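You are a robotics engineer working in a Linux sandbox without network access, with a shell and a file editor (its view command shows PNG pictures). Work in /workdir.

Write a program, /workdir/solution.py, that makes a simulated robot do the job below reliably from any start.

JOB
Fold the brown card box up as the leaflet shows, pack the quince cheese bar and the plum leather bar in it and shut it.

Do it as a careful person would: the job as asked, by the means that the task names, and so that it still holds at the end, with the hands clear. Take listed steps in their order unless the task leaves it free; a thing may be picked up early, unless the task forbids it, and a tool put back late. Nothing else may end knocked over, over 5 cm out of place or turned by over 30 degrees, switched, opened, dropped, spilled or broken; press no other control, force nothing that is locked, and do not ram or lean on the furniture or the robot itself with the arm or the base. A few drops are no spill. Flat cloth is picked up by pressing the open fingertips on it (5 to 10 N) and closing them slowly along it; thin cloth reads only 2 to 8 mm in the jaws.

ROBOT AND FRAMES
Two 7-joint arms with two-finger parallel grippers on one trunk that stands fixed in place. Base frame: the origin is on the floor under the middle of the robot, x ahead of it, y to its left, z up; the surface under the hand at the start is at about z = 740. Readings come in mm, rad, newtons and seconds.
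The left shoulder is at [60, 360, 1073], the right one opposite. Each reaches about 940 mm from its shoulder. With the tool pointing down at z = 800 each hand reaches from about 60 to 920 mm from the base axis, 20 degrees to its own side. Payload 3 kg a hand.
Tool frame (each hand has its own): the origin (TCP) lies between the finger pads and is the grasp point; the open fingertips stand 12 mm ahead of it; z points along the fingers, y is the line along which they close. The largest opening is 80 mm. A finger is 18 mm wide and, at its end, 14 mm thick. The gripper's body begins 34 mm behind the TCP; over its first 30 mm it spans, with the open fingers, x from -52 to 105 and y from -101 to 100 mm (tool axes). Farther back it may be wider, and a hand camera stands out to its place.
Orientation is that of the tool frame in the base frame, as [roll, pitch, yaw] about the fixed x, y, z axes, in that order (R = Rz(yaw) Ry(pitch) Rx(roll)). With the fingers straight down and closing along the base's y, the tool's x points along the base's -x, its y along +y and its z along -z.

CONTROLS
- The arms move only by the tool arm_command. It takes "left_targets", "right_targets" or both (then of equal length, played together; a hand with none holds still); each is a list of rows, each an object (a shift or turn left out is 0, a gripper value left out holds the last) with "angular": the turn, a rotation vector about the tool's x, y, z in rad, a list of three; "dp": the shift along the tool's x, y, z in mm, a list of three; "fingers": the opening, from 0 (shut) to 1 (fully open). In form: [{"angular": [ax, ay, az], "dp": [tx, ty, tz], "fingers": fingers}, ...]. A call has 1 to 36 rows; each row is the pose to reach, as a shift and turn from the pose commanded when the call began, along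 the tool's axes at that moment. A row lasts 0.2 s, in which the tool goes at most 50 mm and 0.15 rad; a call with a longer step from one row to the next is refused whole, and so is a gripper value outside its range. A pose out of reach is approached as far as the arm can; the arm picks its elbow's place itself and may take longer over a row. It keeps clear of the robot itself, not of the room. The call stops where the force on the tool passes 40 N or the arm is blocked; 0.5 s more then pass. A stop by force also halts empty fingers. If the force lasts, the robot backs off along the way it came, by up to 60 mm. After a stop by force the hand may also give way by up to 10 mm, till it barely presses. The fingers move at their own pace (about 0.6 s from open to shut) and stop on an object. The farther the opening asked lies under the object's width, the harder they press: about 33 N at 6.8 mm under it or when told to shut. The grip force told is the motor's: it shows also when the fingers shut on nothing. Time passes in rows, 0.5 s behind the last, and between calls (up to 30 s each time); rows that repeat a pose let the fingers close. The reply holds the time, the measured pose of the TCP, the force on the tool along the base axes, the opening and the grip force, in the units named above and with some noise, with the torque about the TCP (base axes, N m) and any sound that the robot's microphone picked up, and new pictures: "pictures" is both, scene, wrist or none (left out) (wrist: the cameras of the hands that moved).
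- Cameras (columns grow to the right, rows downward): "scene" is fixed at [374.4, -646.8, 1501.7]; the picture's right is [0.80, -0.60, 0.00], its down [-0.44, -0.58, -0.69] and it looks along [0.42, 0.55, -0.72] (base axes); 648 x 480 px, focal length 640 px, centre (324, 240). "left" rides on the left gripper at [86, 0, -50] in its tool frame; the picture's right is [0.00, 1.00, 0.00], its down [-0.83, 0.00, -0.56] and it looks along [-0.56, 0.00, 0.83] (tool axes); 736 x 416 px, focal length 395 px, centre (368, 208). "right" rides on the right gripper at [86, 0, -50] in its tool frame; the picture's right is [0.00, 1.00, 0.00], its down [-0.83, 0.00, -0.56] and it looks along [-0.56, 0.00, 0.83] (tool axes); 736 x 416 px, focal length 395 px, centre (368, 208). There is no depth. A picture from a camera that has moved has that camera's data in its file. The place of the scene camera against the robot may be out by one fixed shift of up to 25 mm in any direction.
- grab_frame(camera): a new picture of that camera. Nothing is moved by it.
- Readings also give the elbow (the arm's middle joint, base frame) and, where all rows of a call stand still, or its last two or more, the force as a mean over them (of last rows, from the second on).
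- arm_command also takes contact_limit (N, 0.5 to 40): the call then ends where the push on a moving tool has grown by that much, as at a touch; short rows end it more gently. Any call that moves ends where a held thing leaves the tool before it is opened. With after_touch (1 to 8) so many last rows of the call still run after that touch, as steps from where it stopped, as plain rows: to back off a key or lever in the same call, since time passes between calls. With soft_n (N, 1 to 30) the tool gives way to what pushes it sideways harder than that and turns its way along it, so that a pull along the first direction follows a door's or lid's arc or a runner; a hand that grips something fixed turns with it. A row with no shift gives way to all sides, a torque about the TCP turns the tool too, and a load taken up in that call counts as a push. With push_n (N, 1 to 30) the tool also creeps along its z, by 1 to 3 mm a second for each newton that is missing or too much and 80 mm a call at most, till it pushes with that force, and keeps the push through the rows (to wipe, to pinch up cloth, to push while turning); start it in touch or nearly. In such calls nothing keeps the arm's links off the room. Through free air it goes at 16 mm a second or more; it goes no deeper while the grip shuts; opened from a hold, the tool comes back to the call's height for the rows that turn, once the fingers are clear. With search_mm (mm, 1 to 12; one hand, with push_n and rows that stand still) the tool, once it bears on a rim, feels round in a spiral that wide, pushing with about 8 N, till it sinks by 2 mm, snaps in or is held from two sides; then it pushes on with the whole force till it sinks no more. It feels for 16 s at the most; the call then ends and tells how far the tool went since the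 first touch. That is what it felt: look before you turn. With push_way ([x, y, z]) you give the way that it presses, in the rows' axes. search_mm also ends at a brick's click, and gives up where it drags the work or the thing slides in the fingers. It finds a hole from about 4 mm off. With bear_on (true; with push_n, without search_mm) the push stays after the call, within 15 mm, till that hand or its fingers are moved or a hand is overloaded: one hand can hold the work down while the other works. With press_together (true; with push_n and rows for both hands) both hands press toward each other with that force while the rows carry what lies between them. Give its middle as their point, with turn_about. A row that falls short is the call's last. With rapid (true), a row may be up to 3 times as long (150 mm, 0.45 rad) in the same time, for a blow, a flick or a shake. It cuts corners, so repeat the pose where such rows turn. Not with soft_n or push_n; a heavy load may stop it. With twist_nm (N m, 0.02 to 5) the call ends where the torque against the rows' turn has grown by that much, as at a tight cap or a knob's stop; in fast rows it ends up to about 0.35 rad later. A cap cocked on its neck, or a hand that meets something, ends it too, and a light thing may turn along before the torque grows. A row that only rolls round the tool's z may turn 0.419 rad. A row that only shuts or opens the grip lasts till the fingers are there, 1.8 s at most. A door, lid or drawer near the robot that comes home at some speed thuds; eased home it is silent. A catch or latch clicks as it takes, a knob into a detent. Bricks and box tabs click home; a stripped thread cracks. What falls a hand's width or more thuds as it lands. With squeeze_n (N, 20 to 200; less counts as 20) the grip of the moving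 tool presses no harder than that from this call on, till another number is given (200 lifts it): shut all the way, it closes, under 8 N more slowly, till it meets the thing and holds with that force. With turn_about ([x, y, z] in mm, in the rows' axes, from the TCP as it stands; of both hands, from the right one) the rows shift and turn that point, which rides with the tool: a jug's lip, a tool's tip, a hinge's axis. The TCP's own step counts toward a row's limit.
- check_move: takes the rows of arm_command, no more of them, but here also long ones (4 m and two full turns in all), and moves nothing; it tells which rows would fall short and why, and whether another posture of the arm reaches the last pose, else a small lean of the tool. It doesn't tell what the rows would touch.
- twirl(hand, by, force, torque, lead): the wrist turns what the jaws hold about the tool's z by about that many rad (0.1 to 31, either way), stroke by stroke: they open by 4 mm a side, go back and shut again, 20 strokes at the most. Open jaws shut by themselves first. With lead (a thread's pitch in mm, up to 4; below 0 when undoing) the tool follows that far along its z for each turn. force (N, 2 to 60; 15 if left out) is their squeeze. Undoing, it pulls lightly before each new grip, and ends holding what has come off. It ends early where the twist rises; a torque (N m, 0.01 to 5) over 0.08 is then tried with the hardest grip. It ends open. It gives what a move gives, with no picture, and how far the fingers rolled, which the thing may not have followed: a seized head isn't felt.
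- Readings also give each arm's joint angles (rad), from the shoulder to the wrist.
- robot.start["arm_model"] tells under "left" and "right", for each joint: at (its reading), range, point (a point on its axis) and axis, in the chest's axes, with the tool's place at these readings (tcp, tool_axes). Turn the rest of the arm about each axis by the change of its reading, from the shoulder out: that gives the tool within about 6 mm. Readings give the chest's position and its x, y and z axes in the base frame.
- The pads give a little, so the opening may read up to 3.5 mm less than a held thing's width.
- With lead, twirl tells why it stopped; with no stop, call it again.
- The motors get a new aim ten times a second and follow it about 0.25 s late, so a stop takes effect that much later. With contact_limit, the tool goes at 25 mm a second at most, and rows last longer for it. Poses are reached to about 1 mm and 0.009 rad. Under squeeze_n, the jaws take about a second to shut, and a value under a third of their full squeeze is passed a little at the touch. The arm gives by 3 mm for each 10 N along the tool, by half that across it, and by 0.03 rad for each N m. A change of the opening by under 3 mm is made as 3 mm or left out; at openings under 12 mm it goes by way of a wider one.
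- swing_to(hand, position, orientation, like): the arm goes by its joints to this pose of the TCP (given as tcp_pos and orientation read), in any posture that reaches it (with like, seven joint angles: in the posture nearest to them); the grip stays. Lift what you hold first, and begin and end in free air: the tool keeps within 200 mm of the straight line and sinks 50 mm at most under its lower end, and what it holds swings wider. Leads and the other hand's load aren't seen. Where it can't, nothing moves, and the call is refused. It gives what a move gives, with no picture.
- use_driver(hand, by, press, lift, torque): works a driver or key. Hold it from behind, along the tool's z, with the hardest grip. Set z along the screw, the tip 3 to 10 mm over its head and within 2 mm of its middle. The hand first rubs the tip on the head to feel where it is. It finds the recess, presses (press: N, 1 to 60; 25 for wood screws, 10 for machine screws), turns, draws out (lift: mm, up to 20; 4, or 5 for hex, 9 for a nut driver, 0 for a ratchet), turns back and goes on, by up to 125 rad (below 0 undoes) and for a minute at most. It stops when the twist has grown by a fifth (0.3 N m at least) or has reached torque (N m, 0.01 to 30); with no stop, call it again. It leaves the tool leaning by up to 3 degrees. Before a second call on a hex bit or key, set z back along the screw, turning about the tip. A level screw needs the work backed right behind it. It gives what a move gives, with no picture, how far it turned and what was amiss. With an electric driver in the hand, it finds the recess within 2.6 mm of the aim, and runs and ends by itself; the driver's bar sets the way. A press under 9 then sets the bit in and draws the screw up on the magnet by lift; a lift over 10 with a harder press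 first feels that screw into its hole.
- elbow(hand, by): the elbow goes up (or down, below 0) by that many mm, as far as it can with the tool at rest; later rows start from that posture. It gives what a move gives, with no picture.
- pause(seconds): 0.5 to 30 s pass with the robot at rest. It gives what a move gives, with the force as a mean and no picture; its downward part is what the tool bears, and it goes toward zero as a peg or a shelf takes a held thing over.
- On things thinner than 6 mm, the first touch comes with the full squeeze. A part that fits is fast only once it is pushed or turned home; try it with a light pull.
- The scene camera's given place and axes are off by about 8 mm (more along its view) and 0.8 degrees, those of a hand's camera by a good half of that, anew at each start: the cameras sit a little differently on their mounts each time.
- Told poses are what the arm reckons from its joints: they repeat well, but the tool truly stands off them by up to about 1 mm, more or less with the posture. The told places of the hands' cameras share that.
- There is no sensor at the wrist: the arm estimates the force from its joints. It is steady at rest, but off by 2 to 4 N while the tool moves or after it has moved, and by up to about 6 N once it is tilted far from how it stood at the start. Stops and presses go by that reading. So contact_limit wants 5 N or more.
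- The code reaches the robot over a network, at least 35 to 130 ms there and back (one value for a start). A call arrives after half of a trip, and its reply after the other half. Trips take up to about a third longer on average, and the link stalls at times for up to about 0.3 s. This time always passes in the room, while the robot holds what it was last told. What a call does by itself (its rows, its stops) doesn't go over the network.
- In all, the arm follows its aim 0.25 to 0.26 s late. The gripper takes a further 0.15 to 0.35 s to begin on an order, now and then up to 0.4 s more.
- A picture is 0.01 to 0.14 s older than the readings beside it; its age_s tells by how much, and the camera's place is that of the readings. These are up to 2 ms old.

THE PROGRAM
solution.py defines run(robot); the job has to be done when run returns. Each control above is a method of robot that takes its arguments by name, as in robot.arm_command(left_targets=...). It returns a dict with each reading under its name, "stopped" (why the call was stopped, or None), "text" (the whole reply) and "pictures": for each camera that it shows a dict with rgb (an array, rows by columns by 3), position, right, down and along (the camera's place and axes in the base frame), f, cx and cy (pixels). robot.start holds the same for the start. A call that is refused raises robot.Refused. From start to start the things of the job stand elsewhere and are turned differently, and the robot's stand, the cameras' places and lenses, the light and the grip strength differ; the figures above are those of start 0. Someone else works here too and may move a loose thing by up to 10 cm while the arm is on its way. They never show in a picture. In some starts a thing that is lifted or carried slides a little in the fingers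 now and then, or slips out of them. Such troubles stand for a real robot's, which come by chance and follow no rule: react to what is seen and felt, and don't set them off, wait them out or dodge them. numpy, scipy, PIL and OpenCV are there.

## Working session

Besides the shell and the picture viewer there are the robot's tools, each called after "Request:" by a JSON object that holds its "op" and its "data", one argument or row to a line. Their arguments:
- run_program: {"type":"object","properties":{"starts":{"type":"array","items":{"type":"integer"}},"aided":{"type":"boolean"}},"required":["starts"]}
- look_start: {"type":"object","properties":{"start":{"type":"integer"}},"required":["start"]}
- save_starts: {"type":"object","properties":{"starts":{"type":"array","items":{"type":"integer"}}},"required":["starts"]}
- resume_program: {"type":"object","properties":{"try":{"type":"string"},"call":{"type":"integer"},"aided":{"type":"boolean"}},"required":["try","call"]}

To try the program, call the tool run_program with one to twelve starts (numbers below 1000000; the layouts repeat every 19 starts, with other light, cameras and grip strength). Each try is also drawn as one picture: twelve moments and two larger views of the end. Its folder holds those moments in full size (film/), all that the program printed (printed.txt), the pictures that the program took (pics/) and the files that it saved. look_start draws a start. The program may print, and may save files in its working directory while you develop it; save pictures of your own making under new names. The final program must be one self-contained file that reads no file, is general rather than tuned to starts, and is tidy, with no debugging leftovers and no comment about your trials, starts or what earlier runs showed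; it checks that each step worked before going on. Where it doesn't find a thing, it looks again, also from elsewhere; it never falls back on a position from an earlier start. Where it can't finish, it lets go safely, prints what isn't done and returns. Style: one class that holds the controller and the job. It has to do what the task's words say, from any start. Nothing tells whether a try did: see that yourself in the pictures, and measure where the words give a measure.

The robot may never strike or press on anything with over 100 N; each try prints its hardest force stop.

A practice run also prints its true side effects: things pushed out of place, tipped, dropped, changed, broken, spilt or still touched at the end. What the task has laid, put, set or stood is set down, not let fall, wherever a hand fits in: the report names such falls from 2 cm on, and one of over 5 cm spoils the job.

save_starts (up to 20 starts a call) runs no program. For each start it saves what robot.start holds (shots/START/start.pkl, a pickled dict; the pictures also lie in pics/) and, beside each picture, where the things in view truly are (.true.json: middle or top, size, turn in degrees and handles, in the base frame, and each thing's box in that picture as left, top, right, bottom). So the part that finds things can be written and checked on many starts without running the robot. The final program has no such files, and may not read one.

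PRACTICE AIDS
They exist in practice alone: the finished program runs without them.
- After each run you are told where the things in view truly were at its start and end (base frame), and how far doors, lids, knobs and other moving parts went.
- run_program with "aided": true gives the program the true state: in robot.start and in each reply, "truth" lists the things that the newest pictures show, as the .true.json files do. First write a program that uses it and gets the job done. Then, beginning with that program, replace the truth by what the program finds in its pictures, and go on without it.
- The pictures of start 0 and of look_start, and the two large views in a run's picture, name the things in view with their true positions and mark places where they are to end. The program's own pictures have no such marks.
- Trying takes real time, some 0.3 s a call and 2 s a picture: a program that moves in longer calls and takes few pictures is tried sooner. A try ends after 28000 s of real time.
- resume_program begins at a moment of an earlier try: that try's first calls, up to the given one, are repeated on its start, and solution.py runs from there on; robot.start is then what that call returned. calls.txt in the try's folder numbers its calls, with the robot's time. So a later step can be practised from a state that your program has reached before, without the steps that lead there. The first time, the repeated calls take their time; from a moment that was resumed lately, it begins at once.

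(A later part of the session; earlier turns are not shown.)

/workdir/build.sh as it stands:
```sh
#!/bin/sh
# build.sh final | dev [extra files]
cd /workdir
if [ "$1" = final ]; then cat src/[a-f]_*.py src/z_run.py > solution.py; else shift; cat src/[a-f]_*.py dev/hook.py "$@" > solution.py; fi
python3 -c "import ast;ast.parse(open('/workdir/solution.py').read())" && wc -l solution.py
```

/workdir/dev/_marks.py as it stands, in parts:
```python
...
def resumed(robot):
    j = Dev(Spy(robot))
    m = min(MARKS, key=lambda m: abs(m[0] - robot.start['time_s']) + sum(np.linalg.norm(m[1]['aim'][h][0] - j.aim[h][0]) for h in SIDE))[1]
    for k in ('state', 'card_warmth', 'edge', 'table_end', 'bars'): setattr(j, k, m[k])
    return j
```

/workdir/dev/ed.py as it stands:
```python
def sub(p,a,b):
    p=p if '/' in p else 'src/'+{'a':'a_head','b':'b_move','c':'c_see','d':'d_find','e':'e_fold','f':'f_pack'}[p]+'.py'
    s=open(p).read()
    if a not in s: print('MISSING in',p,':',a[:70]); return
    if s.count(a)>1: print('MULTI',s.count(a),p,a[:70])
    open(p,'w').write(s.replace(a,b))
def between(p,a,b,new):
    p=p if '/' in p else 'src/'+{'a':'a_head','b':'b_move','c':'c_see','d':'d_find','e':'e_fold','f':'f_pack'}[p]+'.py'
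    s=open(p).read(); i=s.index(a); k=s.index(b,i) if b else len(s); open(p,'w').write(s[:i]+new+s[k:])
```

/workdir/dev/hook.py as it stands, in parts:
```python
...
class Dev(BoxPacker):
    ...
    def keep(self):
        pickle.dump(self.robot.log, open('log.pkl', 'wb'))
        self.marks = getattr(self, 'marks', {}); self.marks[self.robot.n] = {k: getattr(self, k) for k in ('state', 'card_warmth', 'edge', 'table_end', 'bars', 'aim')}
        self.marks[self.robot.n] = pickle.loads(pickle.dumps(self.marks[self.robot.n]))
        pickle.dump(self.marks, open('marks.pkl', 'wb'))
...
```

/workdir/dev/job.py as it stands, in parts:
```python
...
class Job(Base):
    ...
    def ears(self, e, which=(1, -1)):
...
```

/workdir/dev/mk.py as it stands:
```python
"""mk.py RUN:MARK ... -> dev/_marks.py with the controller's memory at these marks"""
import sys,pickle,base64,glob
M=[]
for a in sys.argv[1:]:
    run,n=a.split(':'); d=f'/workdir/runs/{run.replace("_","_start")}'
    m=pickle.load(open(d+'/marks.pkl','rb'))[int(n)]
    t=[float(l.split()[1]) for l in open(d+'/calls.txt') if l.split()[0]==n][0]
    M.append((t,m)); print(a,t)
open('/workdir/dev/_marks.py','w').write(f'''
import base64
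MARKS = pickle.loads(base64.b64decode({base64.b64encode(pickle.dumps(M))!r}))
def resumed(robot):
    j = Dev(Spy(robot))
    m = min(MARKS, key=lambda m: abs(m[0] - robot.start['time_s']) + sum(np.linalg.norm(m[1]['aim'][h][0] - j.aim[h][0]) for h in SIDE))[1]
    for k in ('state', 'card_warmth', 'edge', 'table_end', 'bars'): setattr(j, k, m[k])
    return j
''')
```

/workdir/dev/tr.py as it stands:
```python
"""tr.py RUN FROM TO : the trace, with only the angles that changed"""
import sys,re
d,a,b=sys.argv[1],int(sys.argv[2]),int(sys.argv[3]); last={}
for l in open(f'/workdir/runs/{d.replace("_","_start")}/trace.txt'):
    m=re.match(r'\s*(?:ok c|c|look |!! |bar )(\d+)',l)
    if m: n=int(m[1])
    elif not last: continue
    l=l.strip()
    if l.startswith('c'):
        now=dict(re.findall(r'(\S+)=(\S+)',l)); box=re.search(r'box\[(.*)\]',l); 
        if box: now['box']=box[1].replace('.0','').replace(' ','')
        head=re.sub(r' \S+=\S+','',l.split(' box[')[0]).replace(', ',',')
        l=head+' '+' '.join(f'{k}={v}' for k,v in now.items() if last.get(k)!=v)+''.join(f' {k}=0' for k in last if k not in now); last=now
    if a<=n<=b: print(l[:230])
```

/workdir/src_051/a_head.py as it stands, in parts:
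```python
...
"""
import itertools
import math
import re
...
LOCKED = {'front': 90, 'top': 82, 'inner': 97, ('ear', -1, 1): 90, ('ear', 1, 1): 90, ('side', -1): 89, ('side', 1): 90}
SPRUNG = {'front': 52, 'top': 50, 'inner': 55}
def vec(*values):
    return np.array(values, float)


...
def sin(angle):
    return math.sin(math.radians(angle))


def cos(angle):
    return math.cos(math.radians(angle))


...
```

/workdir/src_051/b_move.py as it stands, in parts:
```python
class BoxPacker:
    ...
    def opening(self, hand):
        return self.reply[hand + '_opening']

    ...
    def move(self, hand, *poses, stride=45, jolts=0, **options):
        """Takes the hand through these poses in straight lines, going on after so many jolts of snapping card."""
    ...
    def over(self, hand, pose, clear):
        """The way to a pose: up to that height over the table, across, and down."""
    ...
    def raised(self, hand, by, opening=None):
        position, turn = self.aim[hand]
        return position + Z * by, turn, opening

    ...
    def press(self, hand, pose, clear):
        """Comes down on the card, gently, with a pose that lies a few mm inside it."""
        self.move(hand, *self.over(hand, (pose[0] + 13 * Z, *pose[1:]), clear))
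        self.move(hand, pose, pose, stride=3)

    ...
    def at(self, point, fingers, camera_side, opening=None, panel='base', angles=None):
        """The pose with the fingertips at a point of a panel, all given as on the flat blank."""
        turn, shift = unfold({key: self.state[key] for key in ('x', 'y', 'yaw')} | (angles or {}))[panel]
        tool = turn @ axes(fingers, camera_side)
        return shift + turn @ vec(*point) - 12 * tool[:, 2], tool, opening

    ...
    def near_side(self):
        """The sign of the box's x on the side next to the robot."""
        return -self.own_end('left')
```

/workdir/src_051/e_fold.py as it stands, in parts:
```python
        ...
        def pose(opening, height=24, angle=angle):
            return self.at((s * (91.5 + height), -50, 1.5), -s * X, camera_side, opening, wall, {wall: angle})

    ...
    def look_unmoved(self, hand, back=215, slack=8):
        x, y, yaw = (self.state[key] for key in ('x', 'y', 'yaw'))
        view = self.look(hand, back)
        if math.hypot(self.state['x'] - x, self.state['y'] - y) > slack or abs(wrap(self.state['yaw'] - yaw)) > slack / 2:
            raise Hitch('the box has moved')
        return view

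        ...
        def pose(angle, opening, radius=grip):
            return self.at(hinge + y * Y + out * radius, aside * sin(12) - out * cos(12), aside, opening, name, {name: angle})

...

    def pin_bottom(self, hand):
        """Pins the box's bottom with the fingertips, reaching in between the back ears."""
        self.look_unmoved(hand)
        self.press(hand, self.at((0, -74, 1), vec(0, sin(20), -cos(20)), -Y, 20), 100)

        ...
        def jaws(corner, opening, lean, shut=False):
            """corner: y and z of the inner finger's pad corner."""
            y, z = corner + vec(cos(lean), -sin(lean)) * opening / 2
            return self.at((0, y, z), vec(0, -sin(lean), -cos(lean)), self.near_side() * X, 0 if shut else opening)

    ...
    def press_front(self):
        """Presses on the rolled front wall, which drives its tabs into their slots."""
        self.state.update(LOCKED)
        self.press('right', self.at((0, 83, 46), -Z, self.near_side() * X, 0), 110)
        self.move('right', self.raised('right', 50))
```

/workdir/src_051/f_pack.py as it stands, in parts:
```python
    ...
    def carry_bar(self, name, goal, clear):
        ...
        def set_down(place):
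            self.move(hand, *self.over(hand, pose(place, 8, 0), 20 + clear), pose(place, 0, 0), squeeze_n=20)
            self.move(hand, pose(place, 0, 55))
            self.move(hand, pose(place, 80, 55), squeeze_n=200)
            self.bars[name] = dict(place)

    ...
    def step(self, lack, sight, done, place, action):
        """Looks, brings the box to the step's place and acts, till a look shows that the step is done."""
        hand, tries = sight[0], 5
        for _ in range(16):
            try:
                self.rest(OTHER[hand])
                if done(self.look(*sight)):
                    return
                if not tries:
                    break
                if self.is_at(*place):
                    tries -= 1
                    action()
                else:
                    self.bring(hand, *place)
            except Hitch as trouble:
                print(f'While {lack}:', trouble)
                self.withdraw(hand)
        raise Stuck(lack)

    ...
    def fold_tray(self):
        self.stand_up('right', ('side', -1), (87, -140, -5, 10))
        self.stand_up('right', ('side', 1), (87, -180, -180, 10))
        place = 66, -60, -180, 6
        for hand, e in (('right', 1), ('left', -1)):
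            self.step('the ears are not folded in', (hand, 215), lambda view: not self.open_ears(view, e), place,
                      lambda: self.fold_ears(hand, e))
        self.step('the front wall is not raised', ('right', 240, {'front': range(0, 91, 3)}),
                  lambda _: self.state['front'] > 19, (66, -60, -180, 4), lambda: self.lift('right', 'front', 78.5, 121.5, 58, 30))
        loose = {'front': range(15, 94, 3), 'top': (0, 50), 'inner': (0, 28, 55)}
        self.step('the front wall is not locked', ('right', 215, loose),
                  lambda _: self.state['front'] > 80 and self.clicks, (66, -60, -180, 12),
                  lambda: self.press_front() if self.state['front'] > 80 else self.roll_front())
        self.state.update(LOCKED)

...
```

```bash
cd /workdir; python3 dev/tr.py 051_1201 48 54 | cut -c1-170; echo; python3 dev/tr.py 051_1089 86 94 | cut -c1-170; echo;  python3 dev/tr.py 051_1069 341 348 | cut -c1-170; python3 dev/tr.py 051_1069 366 381 | cut -c1-170; echo; python3 dev/tr.py 051_406 333 339 | cut -c1-170
```

```text
look 48 r t87 sh0.98 (167 -252 -25.5) s-=-2 err x-2.2 y0.6 yaw-0.5 s--1.5
c49 t90 r[677,-280,761] o80.1 F[0,0,2] q0.2/-0.3/0.5  
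c50 t92 r[676,-280,755] o80.1 F[-6,-1,16] q0.2/-0.3/0.5  
!! 51 stopped in row 13 (right hand): the force on the tool passed its limit at 40 N (the readings are from after the stop); the commanded pose is now the measured one
c51 t95 r[624,-191,755] o80.1 F[-1,1,4] q0.3/-0.4/0.5  box=648,-176,741,169
c52 t96 r[624,-191,815] o80.1 F[0,0,2] q0.4/-0.4/0.6  box=648,-176,742,169
c53 t98 r[617,-333,970] o80.1 F[0,0,1] q0.4/-0.1/0.8  
look 54 r t98 sh0.96 (126 -175 -12.1) s-=-0 err x-0.4 y1.2 yaw-1.1 s--0.1

c86 t195 r[580,-284,970] o79.8 F[2,-1,1] q-0.2/0.0/0.8 
look 87 r t195 sh0.91 (86 -180 179.3) s+=3 err x0.0 y-2.0 yaw-0.7 s+2.0
c88 t200 r[486,-176,754] o49.8 F[1,-1,1] q-0.5/-2.1/0.9 
c89 t201 r[486,-176,754] o3.0 F[1,-2,2] q-0.5/-2.1/0.9 s-=88.0 s+=18.7 box=611,-177,742,0
c90 t205 r[526,-176,777] o3.0 F[1,-1,7] q0.1/-0.3/0.8 s-=87.9 s+=102.1 box=610,-177,741,0
c91 t208 r[489,-176,818] o59.8 F[2,0,-1] q-1.2/-2.1/-0.6 s-=87.8 s+=50.3 box=611,-178,742,-1
!! 92 right hand out of reach, approached as far as the arm can: row 3 (row 3: joint 5, 6 at its end (1 is at the shoulder); short by 9.0 mm and 0.0 rad)
c92 t209 r[489,-176,902] o59.8 F[0,-2,-1] q-1.0/-2.9/-0.6 
!! 93 swing right
c93 t215 r[578,-284,970] o59.8 F[1,-1,-1] q-0.1/0.0/0.8 
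look 94 r t215 sh0.94 (88 -180 178.5) s+=50 err x0.2 y-2.2 yaw-0.5 s+0.1
ok c94 t215 a side bent | s+=50

c341 t752 l[649,327,950] o79.8 F[1,1,0] q-0.5/0.2/0.8 
bar 342 q (699 325 90) misfit 0.7 err 0.2 -0.6 -0.0
c343 t756 l[699,325,782] o69.8 F[0,-1,-2] q-0.2/0.2/0.6 
!! 344 stopped in row 5 (left hand): the force on the tool changed by as much as was asked; the commanded pose now lies on the row's line, as far along as the tool got
c344 t758 l[700,326,772] o69.8 F[1,0,0] q-0.2/0.2/0.6 
c345 t758 l[699,325,832] o69.8 F[1,1,-2] q-0.2/0.2/0.7 
look 346 r t758 sh0.97 (95 79 -0.9)  err x-0.6 y-1.8 yaw0.1
c347 t762 l[648,327,950] o79.8 F[2,1,-3] q-0.5/0.2/0.8 
c366 t787 l[733,325,950] o79.8 F[-2,1,-1] q-0.6/0.4/1.0 
bar 367 p (783 323 90) misfit 0.6 err -0.3 -0.5 0.0
c368 t791 l[783,325,783] o69.8 F[1,1,0] q-0.2/0.3/0.8 
c369 t792 l[783,324,760] o69.8 F[1,4,-1] q-0.3/0.3/0.8 
c370 t794 l[783,324,760] o47.9 F[0,3,-1] q-0.3/0.3/0.8 
look 371 r t794 sh0.97 (94 79 -0.8)  err x-0.6 y-1.7 yaw0.2
c372 t798 l[650,75,821] o47.9 F[-1,1,-3] q-0.2/0.2/0.7 
look 373 r t798 sh0.97 (94 79 -0.8)  err x-0.5 y-1.7 yaw0.2
!! 374 stopped in row 5 (left hand): the force on the tool passed its limit at 40 N (the readings are from after the stop); the commanded pose is now the measured one
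c374 t800 l[650,75,763] o47.9 F[1,1,-4] q-0.2/0.3/0.6 
c375 t803 l[783,323,761] o47.9 F[2,0,-2] q-0.3/0.3/0.8 
c376 t804 l[783,323,761] o54.8 F[2,0,-1] q-0.3/0.3/0.8 
c377 t805 l[783,324,841] o54.8 F[2,1,-2] q-0.3/0.3/0.9 
c378 t806 l[783,322,900] o54.8 F[0,0,-1] q-0.3/0.3/1.0 
look 379 r t806 sh0.97 (94 79 -0.8)  err x-0.6 y-1.6 yaw0.2
c380 t809 l[733,326,951] o79.8 F[1,2,-3] q-0.6/0.4/1.0 
bar 381 p (783 323 90) misfit 0.6 err 0.4 -0.3 0.1

c333 t753 l[735,328,951] o79.8 F[0,0,1] q-0.6/0.4/1.0 
bar 334 p (784 325 90) misfit 0.6 err 0.2 -0.7 -0.4
c335 t756 l[784,326,782] o69.8 F[-1,-1,-1] q-0.3/0.3/0.8 
!! 336 stopped in row 5 (left hand): the force on the tool changed by as much as was asked; the commanded pose now lies on the row's line, as far along as the tool got
c336 t758 l[784,326,772] o69.8 F[-1,-1,1] q-0.2/0.3/0.8 
c337 t759 l[783,326,831] o69.8 F[0,0,0] q-0.3/0.3/0.9 
look 338 r t759 sh0.95 (89 83 0.5)  err x-0.7 y-1.7 yaw-0.5
c339 t763 l[734,327,950] o79.8 F[0,0,0] q-0.6/0.4/1.0 
```

```bash
cd /workdir; python3 dev/tr.py 051_1007 72 77 | cut -c1-150; python3 dev/tr.py 051_1007 205 214 | cut -c1-170; echo; python3 dev/tr.py 051_1180 176 190 | cut -c1-170; echo; python3 dev/tr.py 051_1069 205 212 | cut -c1-170
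```

```text
look 72 r t146 sh0.97 (110 -134 0.3) s-=69 err x1.7 y-0.3 yaw0.3 s--0.6
c73 t149 r[556,-135,767] o79.9 F[-1,-1,0] q-0.0/0.1/0.6 
!! 74 stopped in row 31 (right hand): the force on the tool passed its limit at 40 N (the readings are from after the stop); the commanded pose is now
c74 t156 r[586,-134,768] o31.4 F[-4,0,7] q0.0/0.2/1.1 s-=136.8 e--=-5.1 e-+=-5.0 box=636,-133,741,179
c75 t157 r[615,-134,820] o33.7 F[-1,0,1] q0.0/0.1/1.3 s-=75.3 box=678,-140,742,173 e--=0 e-+=0
c76 t159 r[603,-239,968] o79.9 F[-1,1,0] q-0.0/0.0/0.8 
look 77 r t159 sh0.94 (158 -141 -6.5) s-=75 err x2.2 y-0.6 yaw0.5 s--0.5
c205 t447 r[592,-128,798] o43.6 F[-1,-4,4] q0.1/0.6/0.4 s-=87.7 inner=11.0 e--=83.6 e++=91.7 top=75.3 e-+=94.0 front=90.6 s+=88.2 e+-=84.0 box=590,-56,741,1
c206 t450 r[593,-128,766] o32.0 F[0,2,4] q-0.2/0.3/0.5 s-=90.4 inner=49.3 e++=89.6 top=97.7 e-+=91.4 front=90.0 s+=90.1
c207 t451 r[592,-134,766] o22.8 F[0,4,2] q-0.2/0.3/0.5 s-=90.3 inner=63.4 e++=89.5 top=95.9 e-+=89.5 front=88.7 box=589,-57,741,1
c208 t452 r[593,-138,767] o13.9 F[-4,-3,6] q-0.2/0.3/0.5 s-=90.2 inner=101.3 e++=90.0 top=70.4 e-+=90.0 front=90.5 box=590,-57,741,1
!! 209 stopped in row 1 (left hand): the force on the tool passed its limit at 40 N (the readings are from after the stop); the commanded pose is now the measured one
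c209 t453 r[593,-138,767] o9.2 F[-2,0,1] q-0.2/0.3/0.5 s-=90.1 inner=109.8 e--=83.5 e++=89.6 top=70.3 e-+=89.6 front=90.0 e+-=83.9 box=590,-54,742,1
c210 t454 l[590,20,757] o19.5 F[1,-2,10] q0.4/0.1/0.3 box=590,-55,742,1
c211 t454 r[593,-138,767] o9.6 F[1,2,3] q-0.2/0.3/0.4 inner=111.6 top=68.4 box=589,-55,741,1
c212 t455 r[592,-139,767] o10.6 F[2,3,0] q-0.1/0.4/0.4 inner=112.3 top=67.6
c213 t456 r[592,-139,767] o11.9 F[2,5,0] q-0.0/0.5/0.4 inner=113.3 top=66.6 front=90.1 box=589,-56,741,1
c214 t457 r[592,-140,767] o10.2 F[-1,3,1] q-0.1/0.4/0.4 inner=106.4 top=73.9 front=89.8

c176 t400 r[591,-186,827] o49.6 F[1,-2,-1] q0.1/0.6/0.5 e--=83.5 e-+=89.1 front=86.1 top=5.9 inner=5.0 e+-=84.1 s+=85.0 e++=89.1 box=591,-58,743,0
!! 177 stopped in row 11 (left hand): the force on the tool passed its limit at 40 N (the readings are from after the stop); the commanded pose is now the measured one
c177 t403 r[592,-128,804] o43.2 F[1,-2,2] q0.2/0.6/0.4 e--=83.7 s-=86.3 e-+=95.7 front=90.7 top=67.8 inner=9.4 e+-=84.0 s+=86.1 e++=96.0 box=592,-56,741,0
c178 t404 l[591,20,757] o19.7 F[-3,3,12] q0.4/0.1/0.3 e--=83.9 e-+=95.5 top=67.6 e+-=84.2 s+=86.2 e++=95.9
c179 t405 r[592,-128,798] o43.5 F[3,0,4] q0.2/0.6/0.4 e--=83.5 s-=87.3 e-+=96.0 front=90.6 top=76.0 inner=10.9 e+-=84.1 s+=87.2 e++=96.4
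c180 t407 r[591,-129,766] o33.1 F[2,-1,5] q-0.2/0.3/0.5 s-=90.4 e-+=91.7 front=90.1 top=97.8 inner=48.1 s+=90.4 e++=91.7 box=592,-57,741,0
!! 181 stopped in row 2 (right hand): the held thing left the tool; the commanded pose is now the measured one
c181 t409 r[591,-136,766] o21.5 F[0,-2,2] q-0.2/0.3/0.4 e--=83.4 s-=89.4 e-+=89.5 front=88.7 top=90.7 inner=70.8 s+=89.4 e++=89.5 box=592,-57,742,0
c182 t410 l[591,20,757] o19.7 F[-4,2,12] q0.4/0.1/0.3 top=89.9 inner=71.9
c183 t411 r[592,-136,766] o21.2 F[0,-5,4] q-0.2/0.3/0.5 e-+=89.6 front=89.6 top=87.0 inner=74.9 e++=89.6
!! 184 stopped in row 1 (left hand): the force on the tool passed its limit at 40 N (the readings are from after the stop); the commanded pose is now the measured one
c184 t412 r[592,-137,766] o9.0 F[2,0,1] q-0.2/0.3/0.5 e--=83.5 s-=89.1 front=89.9 top=72.3 inner=107.9 s+=89.3 box=593,-53,742,0
c185 t413 l[592,19,757] o19.7 F[-3,0,11] q0.4/0.1/0.3 top=72.4 inner=107.8 s+=89.2 box=593,-54,742,0
c186 t414 r[592,-138,766] o9.3 F[5,0,0] q-0.2/0.3/0.5 top=72.3 inner=107.9
c187 t416 r[591,-138,766] o13.3 F[2,0,1] q-0.2/0.3/0.5 front=89.6 top=74.8 inner=104.1 box=593,-54,741,0
!! 188 heard: click, click
c188 t417 r[591,-140,758] o13.6 F[0,2,3] q-0.2/0.3/0.4 top=80.4 inner=100.0
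c189 t418 r[591,-140,758] o40.3 F[1,-2,0] q-0.2/0.3/0.4 front=89.5 top=80.1 inner=98.9
c190 t420 r[591,-142,875] o40.3 F[1,0,-1] q-0.3/0.2/0.6 

c205 t455 r[586,-136,766] o22.1 F[-1,6,3] q-0.2/0.2/0.4 s-=90.0 e-+=89.5 front=88.7 e+-=83.1 top=94.1 s+=90.0 inner=65.9 box=587,-58,741,-1
c206 t457 r[586,-140,768] o9.2 F[-3,-4,5] q-0.2/0.2/0.4 e--=83.4 e-+=89.8 front=90.3 e+-=83.0 top=70.3 s+=89.8 inner=109.8 e++=89.8 box=588,-57,741,-1
c207 t458 r[586,-140,768] o13.1 F[-2,0,-2] q-0.2/0.2/0.4 e-+=89.6 front=89.8 top=69.7 inner=108.6 e++=89.6
c208 t460 r[586,-140,759] o13.1 F[-4,2,8] q-0.2/0.2/0.4 front=89.7 top=69.8 inner=108.5
!! 209 stopped in row 1 (left hand): the force on the tool passed its limit at 40 N (the readings are from after the stop); the commanded pose is now the measured one
c209 t461 r[586,-142,759] o9.1 F[0,0,0] q-0.2/0.2/0.4 front=90.0 e+-=82.1 top=71.6 s+=89.7 inner=108.6 box=588,-58,742,-1
c210 t462 l[588,20,758] o20.4 F[-2,6,12] q0.4/0.1/0.3 
c211 t463 r[586,-140,759] o40.1 F[0,2,0] q-0.2/0.2/0.4 front=89.8 top=69.6 inner=108.7 box=588,-58,741,-1
c212 t464 r[585,-140,819] o40.1 F[-1,1,0] q-0.2/0.2/0.5 inner=108.6
```

```bash
cd /workdir; grep -h "^  bar" runs/051_start406/trace.txt | tail -5; echo; grep -h "^  bar" runs/051_start1069/trace.txt | tail -7; python3 dev/tr.py 051_1069 215 222 | cut -c1-150;  for r in runs/051_start*; do echo "$(basename $r | cut -c10-) $(grep -h '  look' $r/trace.txt | grep -o ' [sw][-+]=[0-9]*' | uniq | tr -d '\n')"; done
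```

```text
  bar 317 q (699 325 90) misfit 0.6 err -0.4 -0.1 -0.1
  bar 329 q (575 78 90) misfit 1.2 err 1.5 -0.5 -1.5
  bar 334 p (784 325 90) misfit 0.6 err 0.2 -0.7 -0.4
  bar 342 p (738 301 93) misfit 0.5 err -0.4 -0.3 -0.5
  bar 354 p (645 78 90) misfit 0.6 err 1.2 -1.2 -0.8

  bar 42 p (783 324 90) misfit 0.7 err -0.2 -0.3 -0.1
  bar 342 q (699 325 90) misfit 0.7 err 0.2 -0.6 -0.0
  bar 350 q (643 302 88) misfit 0.7 err 0.3 -1.0 -0.5
  bar 362 q (580 75 88) misfit 1.0 err 1.0 -0.8 -0.6
  bar 367 p (783 323 90) misfit 0.6 err -0.3 -0.5 0.0
  bar 381 p (783 323 90) misfit 0.6 err 0.4 -0.3 0.1
  bar 393 p (652 73 89) misfit 0.7 err 1.5 -1.7 0.2
c215 t473 r[585,-187,970] o80.0 F[-1,1,-1] q-0.1/0.0/0.8 
look 216 r t473 sh0.95 (65 -58 179.4) front=51 top=50 inner=56 err x-0.9 y-0.4 yaw0.4 front-0.9 top-2.4 inner-7.6 BAD
c217 t476 l[588,70,971] o80.0 F[0,1,-1] q0.5/-0.2/0.9 
look 218 l t476 sh0.95 (66 -58 179.2)  err x0.0 y-0.4 yaw0.2
c219 t478 l[588,20,766] o19.6 F[0,2,-4] q0.5/-0.1/0.3 
c220 t480 l[589,20,757] o19.7 F[-2,4,8] q0.5/-0.1/0.3 front=51.4 s+=89.1 inner=63.0 e++=86.6 box=588,-58,741,-1
look 221 r t480 sh0.99 (65 -58 179.3)  err x-1.7 y-0.4 yaw0.3
c222 t485 r[584,-154,803] o80.0 F[0,0,2] q-0.0/1.3/0.7 
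1007  s-= s-=1 s-=2 s-=48 s-=69 s-=75 s-=89 s+=3 s+=50 s+=76 s+=79 s+=90 w+= w+=51 w+=50 w+=79 w+=94 w-=0 w-=2 w-=50 w-=81 w-=95
1027  s-= s-=2 s-=1 s-=49 s-=78 s-=86 s+=1 s+=3 s+=49 s+=61 s+=60 s+=59 s+=84 s+=91 w+= w+=51 w+=80 w+=94 w-=0 w-=1 w-=50 w-=80 w-=95
1048  s-= s-=0 s-=51 s-=81 s-=90 s+=1 s+=51 s+=81 s+=89 w+= w+=0 w+=51 w+=81 w+=95 w-=0 w-=2 w-=50 w-=82 w-=96
1069  s-= s-=3 s-=2 s-=48 s-=70 s-=84 s-=83 s-=89 s+=3 s+=49 s+=66 s+=86 s+=85 s+=89 w+=1 w+=2 w+=49 w+=78 w+=94 w-=0 w-=1 w-=50 w-=80 w-=94
1089  s-= s-=1 s-= s-=51 s-=78 s-=89 s+=1 s+=3 s+=50 s+=76 s+=88 w+= w+=51 w+=81 w+=95 w-=0 w-= w-=53 w-=85 w-=94
1115  s-= s-=1 s-= s-=50 s-=49 s-=70 s-=85 s-=84 s-=91 s+=3 s+=2 s+=50 s+=75 s+=88 w+= w+=0 w+=50 w+=81 w+=94 w-=0 w-=2 w-=50 w-=81 w-=94
1135  s-=0 s-=4 s-=1 s-=2 s-=1 s-=49 s-=68 s-=87 s+=1 s+=2 s+=50 s+=80 s+=88 w+= w+=51 w+=50 w+=83 w+=96 w-=0 w-=2 w-=52 w-=81 w-=94
1152  s-= s-=3 s-=2 s-=49 s-=63 s-=61 s-=82 s-=89 s+=3 s+=2 s+=50 s+=75 s+=87 w+= w+=0 w+=50 w+=80 w+=94 w-=0 w-=1 w-=50 w-=80 w-=91
1176  s-=0 s-= s-=0 s-=51 s-=50 s-=59 s-=81 s-=89 s+=1 s+=51 s+=76 s+=87
1180  s-=0 s-= s-=51 s-=76 s-=88 s+=0 s+=2 s+=51 s+=50 s+=76 s+=88 w+=0 w+=1 w+=50 w+=49 w+=80 w+=94 w-=0 w-=1 w-=51 w-=81 w-=93
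1201  s-= s-=1 s-=2 s-=50 s-=68 s-=85 s-=89 s+=2 s+=4 s+=50 s+=77 s+=88 w+= w+=0 w+=50 w+=79 w+=92 w-=0 w-=1 w-=52 w-=53 w-=83 w-=94
406  s-= s-=51 s-=76 s-=88 s+= s+=1 s+=51 s+=70 s+=85 s+=90 w+=0 w+=1 w+=50 w+=80 w+=92 w-=0 w-=50 w-=79 w-=94
```

```bash
cd /workdir; for r in runs/048_start*; do echo "$(basename $r | cut -c10-) $(grep -h '  look' $r/trace.txt | grep -o ' s[-+]=[0-9]*' | awk -F= '$2>40' | uniq | tr -d '\n')"; done; n=$(grep -m1 "a side bent" runs/051_start1176/loud.txt | sed 's/ok c\([0-9]*\).*/\1/'); python3 dev/tr.py 051_1176 $n $((n+20)) | cut -c1-150
```

```text
192  s-=51 s-=67 s-=66 s-=86 s+=51 s+=81 s+=90
213  s-=51 s-=80 s-=88 s+=50 s+=81 s+=89
236  s-=48 s-=79 s-=89 s+=49 s+=79 s+=81 s+=90
256  s-=50 s-=62 s-=82 s-=88 s+=50 s+=51 s+=78 s+=88
276  s-=48 s-=79 s-=88 s+=49 s+=80 s+=89
296  s-=47 s-=73 s-=85 s-=91 s+=49 s+=48 s+=77 s+=87
316  s-=52 s-=77 s-=87 s+=51 s+=81 s+=90
338  s-=49 s-=77 s-=87 s+=49 s+=75 s+=87
358  s-=49 s-=48 s-=68 s-=67 s-=85 s-=88 s+=49 s+=77 s+=87
378  s-=50 s-=70 s-=85 s-=84 s-=90 s+=50 s+=79 s+=88
398  s-=50 s-=67 s-=66 s-=85 s-=91 s+=50 s+=79 s+=89
406 
look 72 r t139 sh0.95 (94 -139 -4.9) s-=51 err x-1.8 y-0.5 yaw0.1 s-0.2
ok c72 t139 a side bent | s-=50
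look 73 r t139 sh0.95 (94 -139 -4.9) s-=50 err x-1.9 y-0.1 yaw0.1 s-0.1
c74 t142 r[576,-132,767] o79.9 F[-1,0,0] q0.1/-0.0/0.7 
c75 t149 r[611,-135,764] o24.7 F[-2,0,16] q0.2/0.1/1.2 s-=100.5 box=690,-142,741,173
c76 t156  s-=100.4 box=690,-141,741,173
c77 t158 r[578,-132,823] o76.3 F[1,-1,-1] q0.2/-0.0/0.8 s-=58.5 box=692,-141,742,173
c78 t160 r[626,-240,970] o79.9 F[-2,0,0] q0.1/-0.0/0.9 
look 79 r t160 sh0.96 (120 -142 -7.1) s-=59 err x-2.4 y-0.9 yaw-0.1 s-0.7
c80 t162 r[647,-241,970] o79.9 F[0,1,0] q0.1/-0.0/0.9 
look 81 r t162 sh0.97 (120 -142 -7.1) s-=59 err x-2.2 y-0.5 yaw-0.1 s-0.7
c82 t166 r[574,-179,772] o34.3 F[2,2,0] q-0.4/-2.1/0.0 
c83 t167 r[575,-178,773] o2.9 F[3,2,1] q-0.4/-2.1/0.0 s-=58.8 box=692,-142,741,173
c84 t169 r[543,-180,773] o2.9 F[1,3,3] q-0.2/-2.1/0.1 s-=58.9 box=659,-140,742,175
c85 t170 r[543,-180,772] o33.8 F[1,2,1] q-0.2/-2.2/0.1 s-=58.6
c86 t171 r[517,-178,816] o33.8 F[4,1,0] q-0.3/-2.0/0.1 
c87 t174 r[618,-242,969] o79.9 F[0,0,0] q-0.1/0.0/0.9 
look 88 r t174 sh0.95 (87 -141 -5.2) s-=59 err x-1.7 y-0.5 yaw-0.2 s-0.2
c89 t176 r[575,-133,768] o79.9 F[1,-1,0] q0.0/0.1/0.7 
c90 t183 r[609,-134,765] o26.2 F[-8,-2,14] q0.1/0.2/1.2 e--=-3.3 s-=136.3 e-+=-3.3 box=664,-139,741,175
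c91 t190  e--=-4.8 s-=136.8 e-+=-4.8
c92 t192 r[576,-132,824] o75.6 F[0,0,-2] q0.0/0.1/0.8 s-=80.2 box=667,-140,742,175 e--=0 e-+=0
```

```bash
cd /workdir; cat > /tmp/e5.py <<'EOF'
exec(open('dev/ed.py').read())
between('e','    def pin_bottom(',None,'''    def jaws(self, corner, opening, lean):
        """The hand across the front wall, with the inner finger's pad corner at this y and z."""
        y, z = corner + vec(cos(lean), -sin(lean)) * opening / 2
        return self.at((0, y, z), vec(0, -sin(lean), -cos(lean)), self.near_side() * X, opening)

    def follow(self, *poses, stride=8):
        self.move('right', *poses, stride=stride, jolts=2)

    def close_front(self):
        """The left hand pins the bottom, reaching in between the back ears; the right rolls and locks the front wall."""
        self.clicks = 0
        self.look_unmoved('left')
        self.press('left', self.at((0, -74, 1), vec(0, sin(20), -cos(20)), -Y, 20), 100)
        self.look_unmoved('right')
        if self.state['front'] > 80:
            self.move('right', *self.over('right', self.jaws(vec(52, 70), 40, 0), 110))
            self.follow(self.jaws(vec(52, 14), 40, 0))
        else:
            self.roll_front()
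        self.lock_front()
        self.follow(self.raised('right', 0, 40))
        self.move('right', self.raised('right', 120))
        self.move('left', self.raised('left', 70))
        self.state.update(LOCKED if self.clicks else SPRUNG)

    def roll_front(self):
        """Pushes the front wall up and rolls it over the ears."""
        def knuckle(corner):
            return self.jaws(corner + 14 * vec(cos(20), -sin(20)), 50, 20)

        def on_front(angle, gap=0):
            """While the wall is low, its end rests on the finger's back and must not have to slide there."""
            end = vec(86.5 + gap, 1.5) + 99.8 * vec(cos(angle), sin(angle)) + 1.5 * vec(sin(angle), -cos(angle))
            return knuckle(end - 11.8 * vec(cos(max(angle, 70)), sin(max(angle, 70))))

        def on_inner(angle, radius):
            top = min(.8 * angle, 90)
            corner = vec(86.5, 49.6) + 6.6 * vec(-sin(top), cos(top))
            corner += radius * vec(-sin(angle), cos(angle)) + 1.5 * vec(cos(angle), sin(angle))
            lean = np.interp(angle, (100, 150), (20, 0))
            return knuckle(corner) if angle <= 70 else self.jaws(corner, min(50, (88 - corner[0]) / cos(lean)), lean)

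        def straddle(angle, opening, out=0):
            """The outer finger's pad corner on the front wall, the inner finger over what has been rolled before."""
            corner = vec(86.5, 1.5) + 42 * vec(cos(angle), sin(angle)) + 1.5 * vec(sin(angle), -cos(angle))
            return self.jaws(corner + out * vec(sin(40), cos(40)) - opening * vec(cos(40), -sin(40)), opening, 40)

        if self.state['top'] + self.state['inner'] < 55:
            self.move('right', *self.over('right', on_front(30, 30), 120), on_front(25, 22))
            self.follow(*[on_front(angle) for angle in np.linspace(25, 90, 11)], stride=12)
            self.follow(*[on_inner(*point) for point in ((10, 36), (20, 36), (30, 36), (45, 36), (60, 37), (70, 38),
                                                         (80, 34), (90, 34))])
        else:
            start = max(self.state['front'] - 10, 38)
            self.move('right', *self.over('right', straddle(start, 80, 50), 130), straddle(start, 80))
            self.follow(*[straddle(angle, 80) for angle in np.linspace(start, 90, 7)])
            self.follow(*[straddle(90, opening) for opening in (72, 64, 56, 48, 48)])
        for stage in (((100, 35), (110, 37), (120, 39), (130, 42), (135, 43), (140, 44), (144, 44), (148, 44)),
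                      ((157, 40), (165, 38))):
            self.follow(*[on_inner(*point) for point in stage])

    def lock_front(self):
        """Squeezes the rolled wall flat, rocking to ease its tabs along, and bears on it with the palm till both click."""
        def around(lean, width, opening, z=14):
            return *self.jaws(vec(88, z) - width * vec(cos(lean), -sin(lean)), width, lean)[:2], opening

        for z in (3, 1, 1, -1, -1, -3):
            for lean, width in ((0, 18), (4, 16), (8, 14), (12, 12), (6, 11), (0, 10)):
                self.follow(around(lean, min(width, self.opening('right') + .5), 0), stride=45)
                if self.clicks > 1:
                    return
            if self.opening('right') < 12.5:
                self.follow(around(0, 10, 13))
                self.follow(around(0, 10, 13, z), stride=3)
                if self.clicks > 1:
                    return
                self.follow(around(0, 10, 13), stride=45)
''')
sub('f','''(66, -60, -180, 12),
                  lambda: self.press_front() if self.state['front'] > 80 else self.roll_front())''','''(66, -60, -180, 12), self.close_front)''')
sub('f','''            self.move(hand, *self.over(hand, pose(place, 8, 0), 20 + clear), pose(place, 0, 0), squeeze_n=20)
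            self.move(hand, pose(place, 0, 55))
''','''            self.move(hand, *self.over(hand, pose(place, 9, 0), 20 + clear), squeeze_n=20)
            with contextlib.suppress(Hitch):
                self.move(hand, pose(place, 0, 0), stride=3, contact_limit=10)
            self.move(hand, self.raised(hand, 0, 55))
''')
sub('a','import itertools\n','import contextlib\nimport itertools\n')
sub('f','''        hand, tries = sight[0], 5
        for _ in range(16):''','''        hand, tries = sight[0], 7
        for _ in range(22):''')
EOF
python3 /tmp/e5.py; cat > dev/x2.py <<'EOF'
def run(robot):
    j = resumed(robot)
    if robot.start['time_s'] > 470: j.state.update(SPRUNG)
    try:
        loose = {'front': range(15, 94, 3), 'top': (0, 50), 'inner': (0, 28, 55)}
        j.step('the front wall is not locked', ('right', 215, loose),
                  lambda _: j.state['front'] > 80 and j.clicks, (66, -60, -180, 12), j.close_front)
    except (Hitch, Stuck) as e: print(e)
    finally: j.keep()
EOF
grep -n "heard\|click" dev/dry.py; ./build.sh dev; python3 dev/dry.py 0 520 2>&1 | tail -3 | cut -c1-170;  python3 dev/mk.py 051_1176:196; ./build.sh dev dev/_marks.py dev/x2.py
```

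```text
12:        if 'roll_front' in [f.name for f in __import__('traceback').extract_stack()]: r['text']+='\nclick'
1188 solution.py
   [fake call 248]  right LIMIT j2 [2.18, 1.73, -0.96, 2.57, 0.01, -0.3, 0.45] < step <lambda> bend_up pinch
The box is folded, packed and shut.
robot s 713.6 calls 331 cpu 24.880435833
051_1176:196 437.9
1205 solution.py
```

Request:
{"op": "resume_program", "data": {
  "try": "051_start1176",
  "call": 224,
  "aided": true
}}

```text
start 1176: the program ran to its end; ended at 516 s after 23 calls; force stops 0; side effects: none; picture: runs/052_start1176/film.png
truly, at the start (base frame, mm): brown card box middle [696.0, -177.0, 741.0], turned 179.0 degrees; quince cheese bar middle [634.0, 200.0, 750.0], turned 52.0 degrees; brown card box inside top [696.0, -179.0, 743.0], turned 179.0 degrees; plum leather bar middle [783.0, 110.0, 750.0], turned 42.0 degrees; brown card box right back ear middle [578.0, -285.0, 741.0], turned to 0.0 degrees (shut 90.0, open 0.0); brown card box right lid wing middle [586.0, -395.0, 741.0], turned to 0.0 degrees (shut 90.0, open 0.0); brown card box right side middle [580.0, -175.0, 741.0], turned to 0.0 degrees (shut 90.0, open 0.0); brown card box back wall middle [694.0, -288.0, 741.0], turned to -0.0 degrees (shut 90.0, open 0.0); brown card box lid middle [692.0, -393.0, 741.0], turned to 0.0 degrees (shut 90.0, open 0.0); brown card box right front ear middle [583.0, -63.0, 741.0], turned to -0.0 degrees (shut 90.0, open 0.0); brown card box inner wall middle [699.0, -12.0, 741.0], turned to 0.0 degrees (shut 90.0, open 0.0); brown card box lid flap middle [690.0, -494.0, 741.0], turned to 0.0 degrees (shut 90.0, open 0.0); brown card box wall top middle [699.0, -39.0, 741.0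], turned to -0.0 degrees (shut 90.0, open 0.0); brown card box left back ear middle [809.0, -290.0, 741.0], turned to 0.0 degrees (shut 90.0, open 0.0); brown card box front wall middle [698.0, -66.0, 741.0], turned to -0.0 degrees (shut 90.0, open 0.0); brown card box left lid wing middle [797.0, -399.0, 741.0], turned to 0.0 degrees (shut 90.0, open 0.0)
truly, at the end (base frame, mm): brown card box middle [639.0, -59.0, 742.0], turned 0.0 degrees; brown card box inside top [639.0, -57.0, 743.0], turned 0.0 degrees; brown card box wall top middle [638.0, -143.0, 790.0], turned to 80.8 degrees (shut 90.0, open 0.0); brown card box front wall middle [638.0, -146.0, 766.0], turned to 89.5 degrees (shut 90.0, open 0.0); brown card box inner wall middle [638.0, -139.0, 767.0], turned to 98.2 degrees (shut 90.0, open 0.0); brown card box left front ear middle [575.0, -142.0, 766.0], turned to 89.6 degrees (shut 90.0, open 0.0); brown card box right front ear middle [700.0, -143.0, 766.0], turned to 89.6 degrees (shut 90.0, open 0.0); brown card box left side middle [547.0, -58.0, 766.0], turned to 89.1 degrees (shut 90.0, open 0.0); brown card box right side middle [730.0, -60.0, 766.0], turned to 89.7 degrees (shut 90.0, open 0.0); brown card box left back ear middle [574.0, 28.0, 766.0], turned to 83.2 degrees (shut 90.0, open 0.0); brown card box right back ear middle [704.0, 27.0, 766.0], turned to 83.3 degrees (shut 90.0, open 0.0); brown card box lid flap middle [641.0, 258.0, 742.0], turned to 0.0 degrees (shut 90.0, open 0.0); brown card box back wall middle [640.0, 52.0, 741.0], turned to -0.0 degrees (shut 90.0, open 0.0); brown card box lid middle [640.0, 157.0, 741.0], turned to 0.0 degrees (shut 90.0, open 0.0); brown card box left lid wing middle [535.0,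 161.0, 742.0], turned to 0.1 degrees (shut 90.0, open 0.0); brown card box right lid wing middle [746.0, 160.0, 742.0], turned to 0.5 degrees (shut 90.0, open 0.0)
truly, parts that move: brown card box right back ear turns from 90 (shut) to 0 (open) degrees: 0 at the start, -40.2 to 146.6 on the way, 83.3 at the end; brown card box right lid wing turns from 90 (shut) to 0 (open) degrees: 0 at the start, 0 to 0.5 on the way, 0.5 at the end; brown card box right side turns from 90 (shut) to 0 (open) degrees: 0 at the start, 0 to 149.6 on the way, 89.7 at the end; brown card box back wall turns from 90 (shut) to 0 (open) degrees: -0 at the start, -1 to 0.7 on the way, -0 at the end; brown card box lid turns from 90 (shut) to 0 (open) degrees: 0 at the start, -0.1 to 0.8 on the way, 0 at the end; brown card box right front ear turns from 90 (shut) to 0 (open) degrees: -0 at the start, -40.2 to 147.1 on the way, 89.6 at the end; brown card box inner wall turns from 90 (shut) to 0 (open) degrees: 0 at the start, 0 to 110 on the way, 98.2 at the end; brown card box lid flap turns from 90 (shut) to 0 (open) degrees: 0 at the start, 0 to 0 on the way, 0 at the end
```

Request:
{"op": "resume_program", "data": {
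  "try": "051_start1176",
  "call": 195,
  "aided": true
}}

```text
start 1176: the program ran to its end; ended at 484 s after 30 calls; force stops 0; side effects: none; picture: runs/053_start1176/film.png
truly, at the start (base frame, mm): brown card box middle [696.0, -177.0, 741.0], turned 179.0 degrees; quince cheese bar middle [634.0, 200.0, 750.0], turned 52.0 degrees; brown card box inside top [696.0, -179.0, 743.0], turned 179.0 degrees; plum leather bar middle [783.0, 110.0, 750.0], turned 42.0 degrees; brown card box right back ear middle [578.0, -285.0, 741.0], turned to 0.0 degrees (shut 90.0, open 0.0); brown card box right lid wing middle [586.0, -395.0, 741.0], turned to 0.0 degrees (shut 90.0, open 0.0); brown card box right side middle [580.0, -175.0, 741.0], turned to 0.0 degrees (shut 90.0, open 0.0); brown card box back wall middle [694.0, -288.0, 741.0], turned to -0.0 degrees (shut 90.0, open 0.0); brown card box lid middle [692.0, -393.0, 741.0], turned to 0.0 degrees (shut 90.0, open 0.0); brown card box right front ear middle [583.0, -63.0, 741.0], turned to -0.0 degrees (shut 90.0, open 0.0); brown card box inner wall middle [699.0, -12.0, 741.0], turned to 0.0 degrees (shut 90.0, open 0.0); brown card box lid flap middle [690.0, -494.0, 741.0], turned to 0.0 degrees (shut 90.0, open 0.0); brown card box wall top middle [699.0, -39.0, 741.0], turned to -0.0 degrees (shut 90.0, open 0.0); brown card box left back ear middle [809.0, -290.0, 741.0], turned to 0.0 degrees (shut 90.0, open 0.0); brown card box front wall middle [698.0, -66.0, 741.0], turned to -0.0 degrees (shut 90.0, open 0.0); brown card box left lid wing middle [797.0, -399.0, 741.0], turned to 0.0 degrees (shut 90.0, open 0.0)
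truly, at the end (base frame, mm): brown card box middle [639.0, -60.0, 741.0], turned 0.0 degrees; brown card box inside top [639.0, -58.0, 743.0], turned 0.0 degrees; brown card box wall top middle [639.0, -144.0, 790.0], turned to 80.0 degrees (shut 90.0, open 0.0); brown card box front wall middle [639.0, -147.0, 766.0], turned to 89.5 degrees (shut 90.0, open 0.0); brown card box inner wall middle [639.0, -140.0, 767.0], turned to 99.0 degrees (shut 90.0, open 0.0); brown card box left front ear middle [576.0, -143.0, 766.0], turned to 89.6 degrees (shut 90.0, open 0.0); brown card box right front ear middle [701.0, -144.0, 766.0], turned to 89.6 degrees (shut 90.0, open 0.0); brown card box left side middle [547.0, -60.0, 766.0], turned to 88.7 degrees (shut 90.0, open 0.0); brown card box right side middle [730.0, -60.0, 766.0], turned to 89.7 degrees (shut 90.0, open 0.0); brown card box left back ear middle [574.0, 26.0, 766.0], turned to 83.8 degrees (shut 90.0, open 0.0); brown card box right back ear middle [704.0, 26.0, 766.0], turned to 83.4 degrees (shut 90.0, open 0.0); brown card box lid flap middle [639.0, 257.0, 742.0], turned to 0.0 degrees (shut 90.0, open 0.0); brown card box back wall middle [639.0, 51.0, 741.0], turned to -0.0 degrees (shut 90.0, open 0.0); brown card box lid middle [639.0, 156.0, 741.0], turned to -0.0 degrees (shut 90.0, open 0.0); brown card box left lid wing middle [534.0, 159.0, 742.0], turned to 0.1 degrees (shut 90.0, open 0.0); brown card box right lid wing middle [745.0, 159.0, 742.0], turned to 0.5 degrees (shut 90.0, open 0.0)
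truly, parts that move: brown card box right back ear turns from 90 (shut) to 0 (open) degrees: 0 at the start, -40.2 to 146.6 on the way, 83.4 at the end; brown card box right lid wing turns from 90 (shut) to 0 (open) degrees: 0 at the start, 0 to 0.5 on the way, 0.5 at the end; brown card box right side turns from 90 (shut) to 0 (open) degrees: 0 at the start, 0 to 149.6 on the way, 89.7 at the end; brown card box back wall turns from 90 (shut) to 0 (open) degrees: -0 at the start, -1 to 0.7 on the way, -0 at the end; brown card box lid turns from 90 (shut) to 0 (open) degrees: 0 at the start, -0.1 to 0.8 on the way, -0 at the end; brown card box right front ear turns from 90 (shut) to 0 (open) degrees: -0 at the start, -40.2 to 147.1 on the way, 89.6 at the end; brown card box inner wall turns from 90 (shut) to 0 (open) degrees: 0 at the start, 0 to 109.2 on the way, 99 at the end; brown card box lid flap turns from 90 (shut) to 0 (open) degrees: 0 at the start, 0 to 0 on the way, 0 at the end
```

```bash
cd /workdir; python3 dev/tr.py 052_1176 8 23 | cut -c1-130;  python3 dev/tr.py 053_1176 11 28 | cut -c1-130; sed -i "s/'roll_front' in/'lock_front' in/; s/'\\\\nclick'/'\\\\nclick click'/" dev/dry.py; grep -n click dev/dry.py
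```

```text
c8 t496 r[636,-132,822] o39.8 F[1,0,0] q-0.0/0.0/0.6 inner=108.1 s+=90.2
c9 t498 r[636,-132,766] o39.8 F[2,0,1] q-0.0/0.0/0.5 inner=108.0
c10 t499 r[636,-140,766] o9.1 F[1,-3,0] q-0.0/0.0/0.5 top=70.7 inner=109.4 front=90.0 s+=89.2 e--=83.3 box=639,-57,742,0
c11 t500 r[635,-141,766] o9.8 F[1,4,0] q0.0/0.1/0.5 top=70.5 inner=109.5 front=89.9 box=638,-59,741,-1
c12 t500 r[635,-142,766] o10.8 F[0,4,0] q0.1/0.1/0.5 top=70.3 inner=109.7
c13 t501 r[635,-143,766] o12.2 F[0,4,-1] q0.2/0.2/0.4 top=70.1 inner=110.0 box=639,-60,742,-1
c14 t502 r[636,-143,766] o10.6 F[1,3,0] q0.1/0.1/0.5 top=75.9 inner=104.4 front=89.7 box=639,-60,741,0
c15 t503 r[635,-143,766] o9.4 F[1,0,-1] q-0.0/0.0/0.5 top=79.4 inner=101.0 front=89.6 box=639,-60,741,-1
c16 t504 r[636,-143,766] o13.4 F[0,-1,-1] q-0.0/0.0/0.5 top=79.3 inner=99.7 front=89.5 box=639,-60,741,0
!! 17 heard: click, click
c17 t505 r[636,-142,758] o13.4 F[-2,-1,3] q-0.0/0.0/0.5 top=80.8 inner=98.2 s+=89.1
c18 t506 r[636,-142,758] o40.3 F[-2,-2,4] q-0.0/0.0/0.5 
c19 t508 r[634,-143,875] o40.3 F[2,-1,-2] q-0.0/0.0/0.7 box=639,-59,741,0
c20 t509 l[638,18,822] o20.4 F[0,-2,-2] q0.3/0.3/0.5 box=639,-59,742,0
c21 t512 l[601,421,1000] o79.7 F[0,2,1] q0.0/0.0/0.9 
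c22 t516 r[635,-189,970] o79.9 F[0,0,0] q0.2/-0.1/0.9 
look 23 r t516 sh0.96 (66 -58 179.4) front=89 top=48 inner=26 err x-2.5 y0.8 yaw-0.6 front-0.1 top-33.1 inner-72.1 BAD
ok c23 t516 front wall locked | front=90 top=81 inner=98 s-=90 e-+=90 e--=83 s+=89 e++=90 e+-=83
c11 t461 r[637,-130,768] o33.1 F[1,-1,4] q0.0/0.0/0.5 inner=52.1 top=93.4 front=88.7 e++=90.4 e-+=89.9 s+=89.4 s-=89.5 e+-=83.9
c12 t462 r[636,-136,767] o22.8 F[1,2,2] q0.0/0.0/0.5 inner=62.5 top=96.5 e++=89.5 e-+=89.5 s+=90.1 s-=90.0 box=639,-59,741,0
c13 t463 r[636,-137,768] o21.6 F[0,3,0] q0.0/0.0/0.5 inner=67.3 top=93.1 s-=89.9 box=639,-60,742,0
c14 t464 r[635,-139,767] o18.2 F[0,3,1] q0.1/0.1/0.5 inner=80.3 top=84.4 front=88.6 s+=90.0 e--=83.4 box=639,-60,741,0
c15 t465 r[636,-142,768] o15.8 F[1,2,-1] q0.1/0.1/0.5 inner=90.3 top=78.0 front=88.7 box=639,-61,741,0
c16 t466 r[636,-143,768] o16.1 F[1,4,-1] q0.2/0.2/0.4 inner=91.7 top=77.2 front=88.8 e+-=83.8
c17 t468 r[636,-142,768] o14.9 F[2,3,2] q0.1/0.1/0.5 inner=93.1 top=76.3 front=88.9 e++=89.6
c18 t468 r[636,-141,769] o14.4 F[0,3,6] q0.0/0.0/0.5 inner=97.3 top=73.6 front=89.2 e-+=89.6 s+=88.4
c19 t469 r[636,-142,769] o12.5 F[-3,-3,8] q-0.0/0.0/0.5 inner=103.7 top=69.6 front=90.5 e++=90.5 e-+=90.0
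c20 t471 r[636,-143,769] o10.3 F[-3,-2,4] q0.0/0.1/0.5 inner=108.5 top=69.7 front=89.8 e++=89.6 e-+=89.6 s+=88.3 s-=89.7
c21 t471 r[636,-143,769] o11.0 F[-1,4,4] q0.1/0.1/0.5 inner=109.1 top=71.0 front=89.9 e++=89.7
c22 t472 r[636,-144,769] o12.2 F[0,3,2] q0.2/0.2/0.4 inner=109.2 top=70.9 e++=89.6 s+=88.4
c23 t473 r[636,-144,768] o10.6 F[1,2,2] q0.1/0.1/0.5 inner=101.5 top=78.9 front=89.6 s+=88.6
!! 24 heard: click, click
c24 t474 r[636,-143,768] o9.6 F[-1,-2,3] q-0.0/0.0/0.5 inner=99.9 top=80.5 s+=88.7 box=639,-60,741,0
c25 t475 r[635,-142,767] o40.6 F[1,0,0] q-0.0/0.0/0.5 inner=99.0 top=80.0 front=89.5
c26 t476 r[635,-143,887] o40.6 F[2,-1,0] q-0.0/0.0/0.7 
c27 t477 l[637,19,823] o19.9 F[-1,1,-2] q0.2/0.4/0.5 
c28 t481 l[600,421,1000] o79.7 F[0,2,1] q-0.1/0.0/0.9 
12:        if 'lock_front' in [f.name for f in __import__('traceback').extract_stack()]: r['text']+='\nclick click'
```

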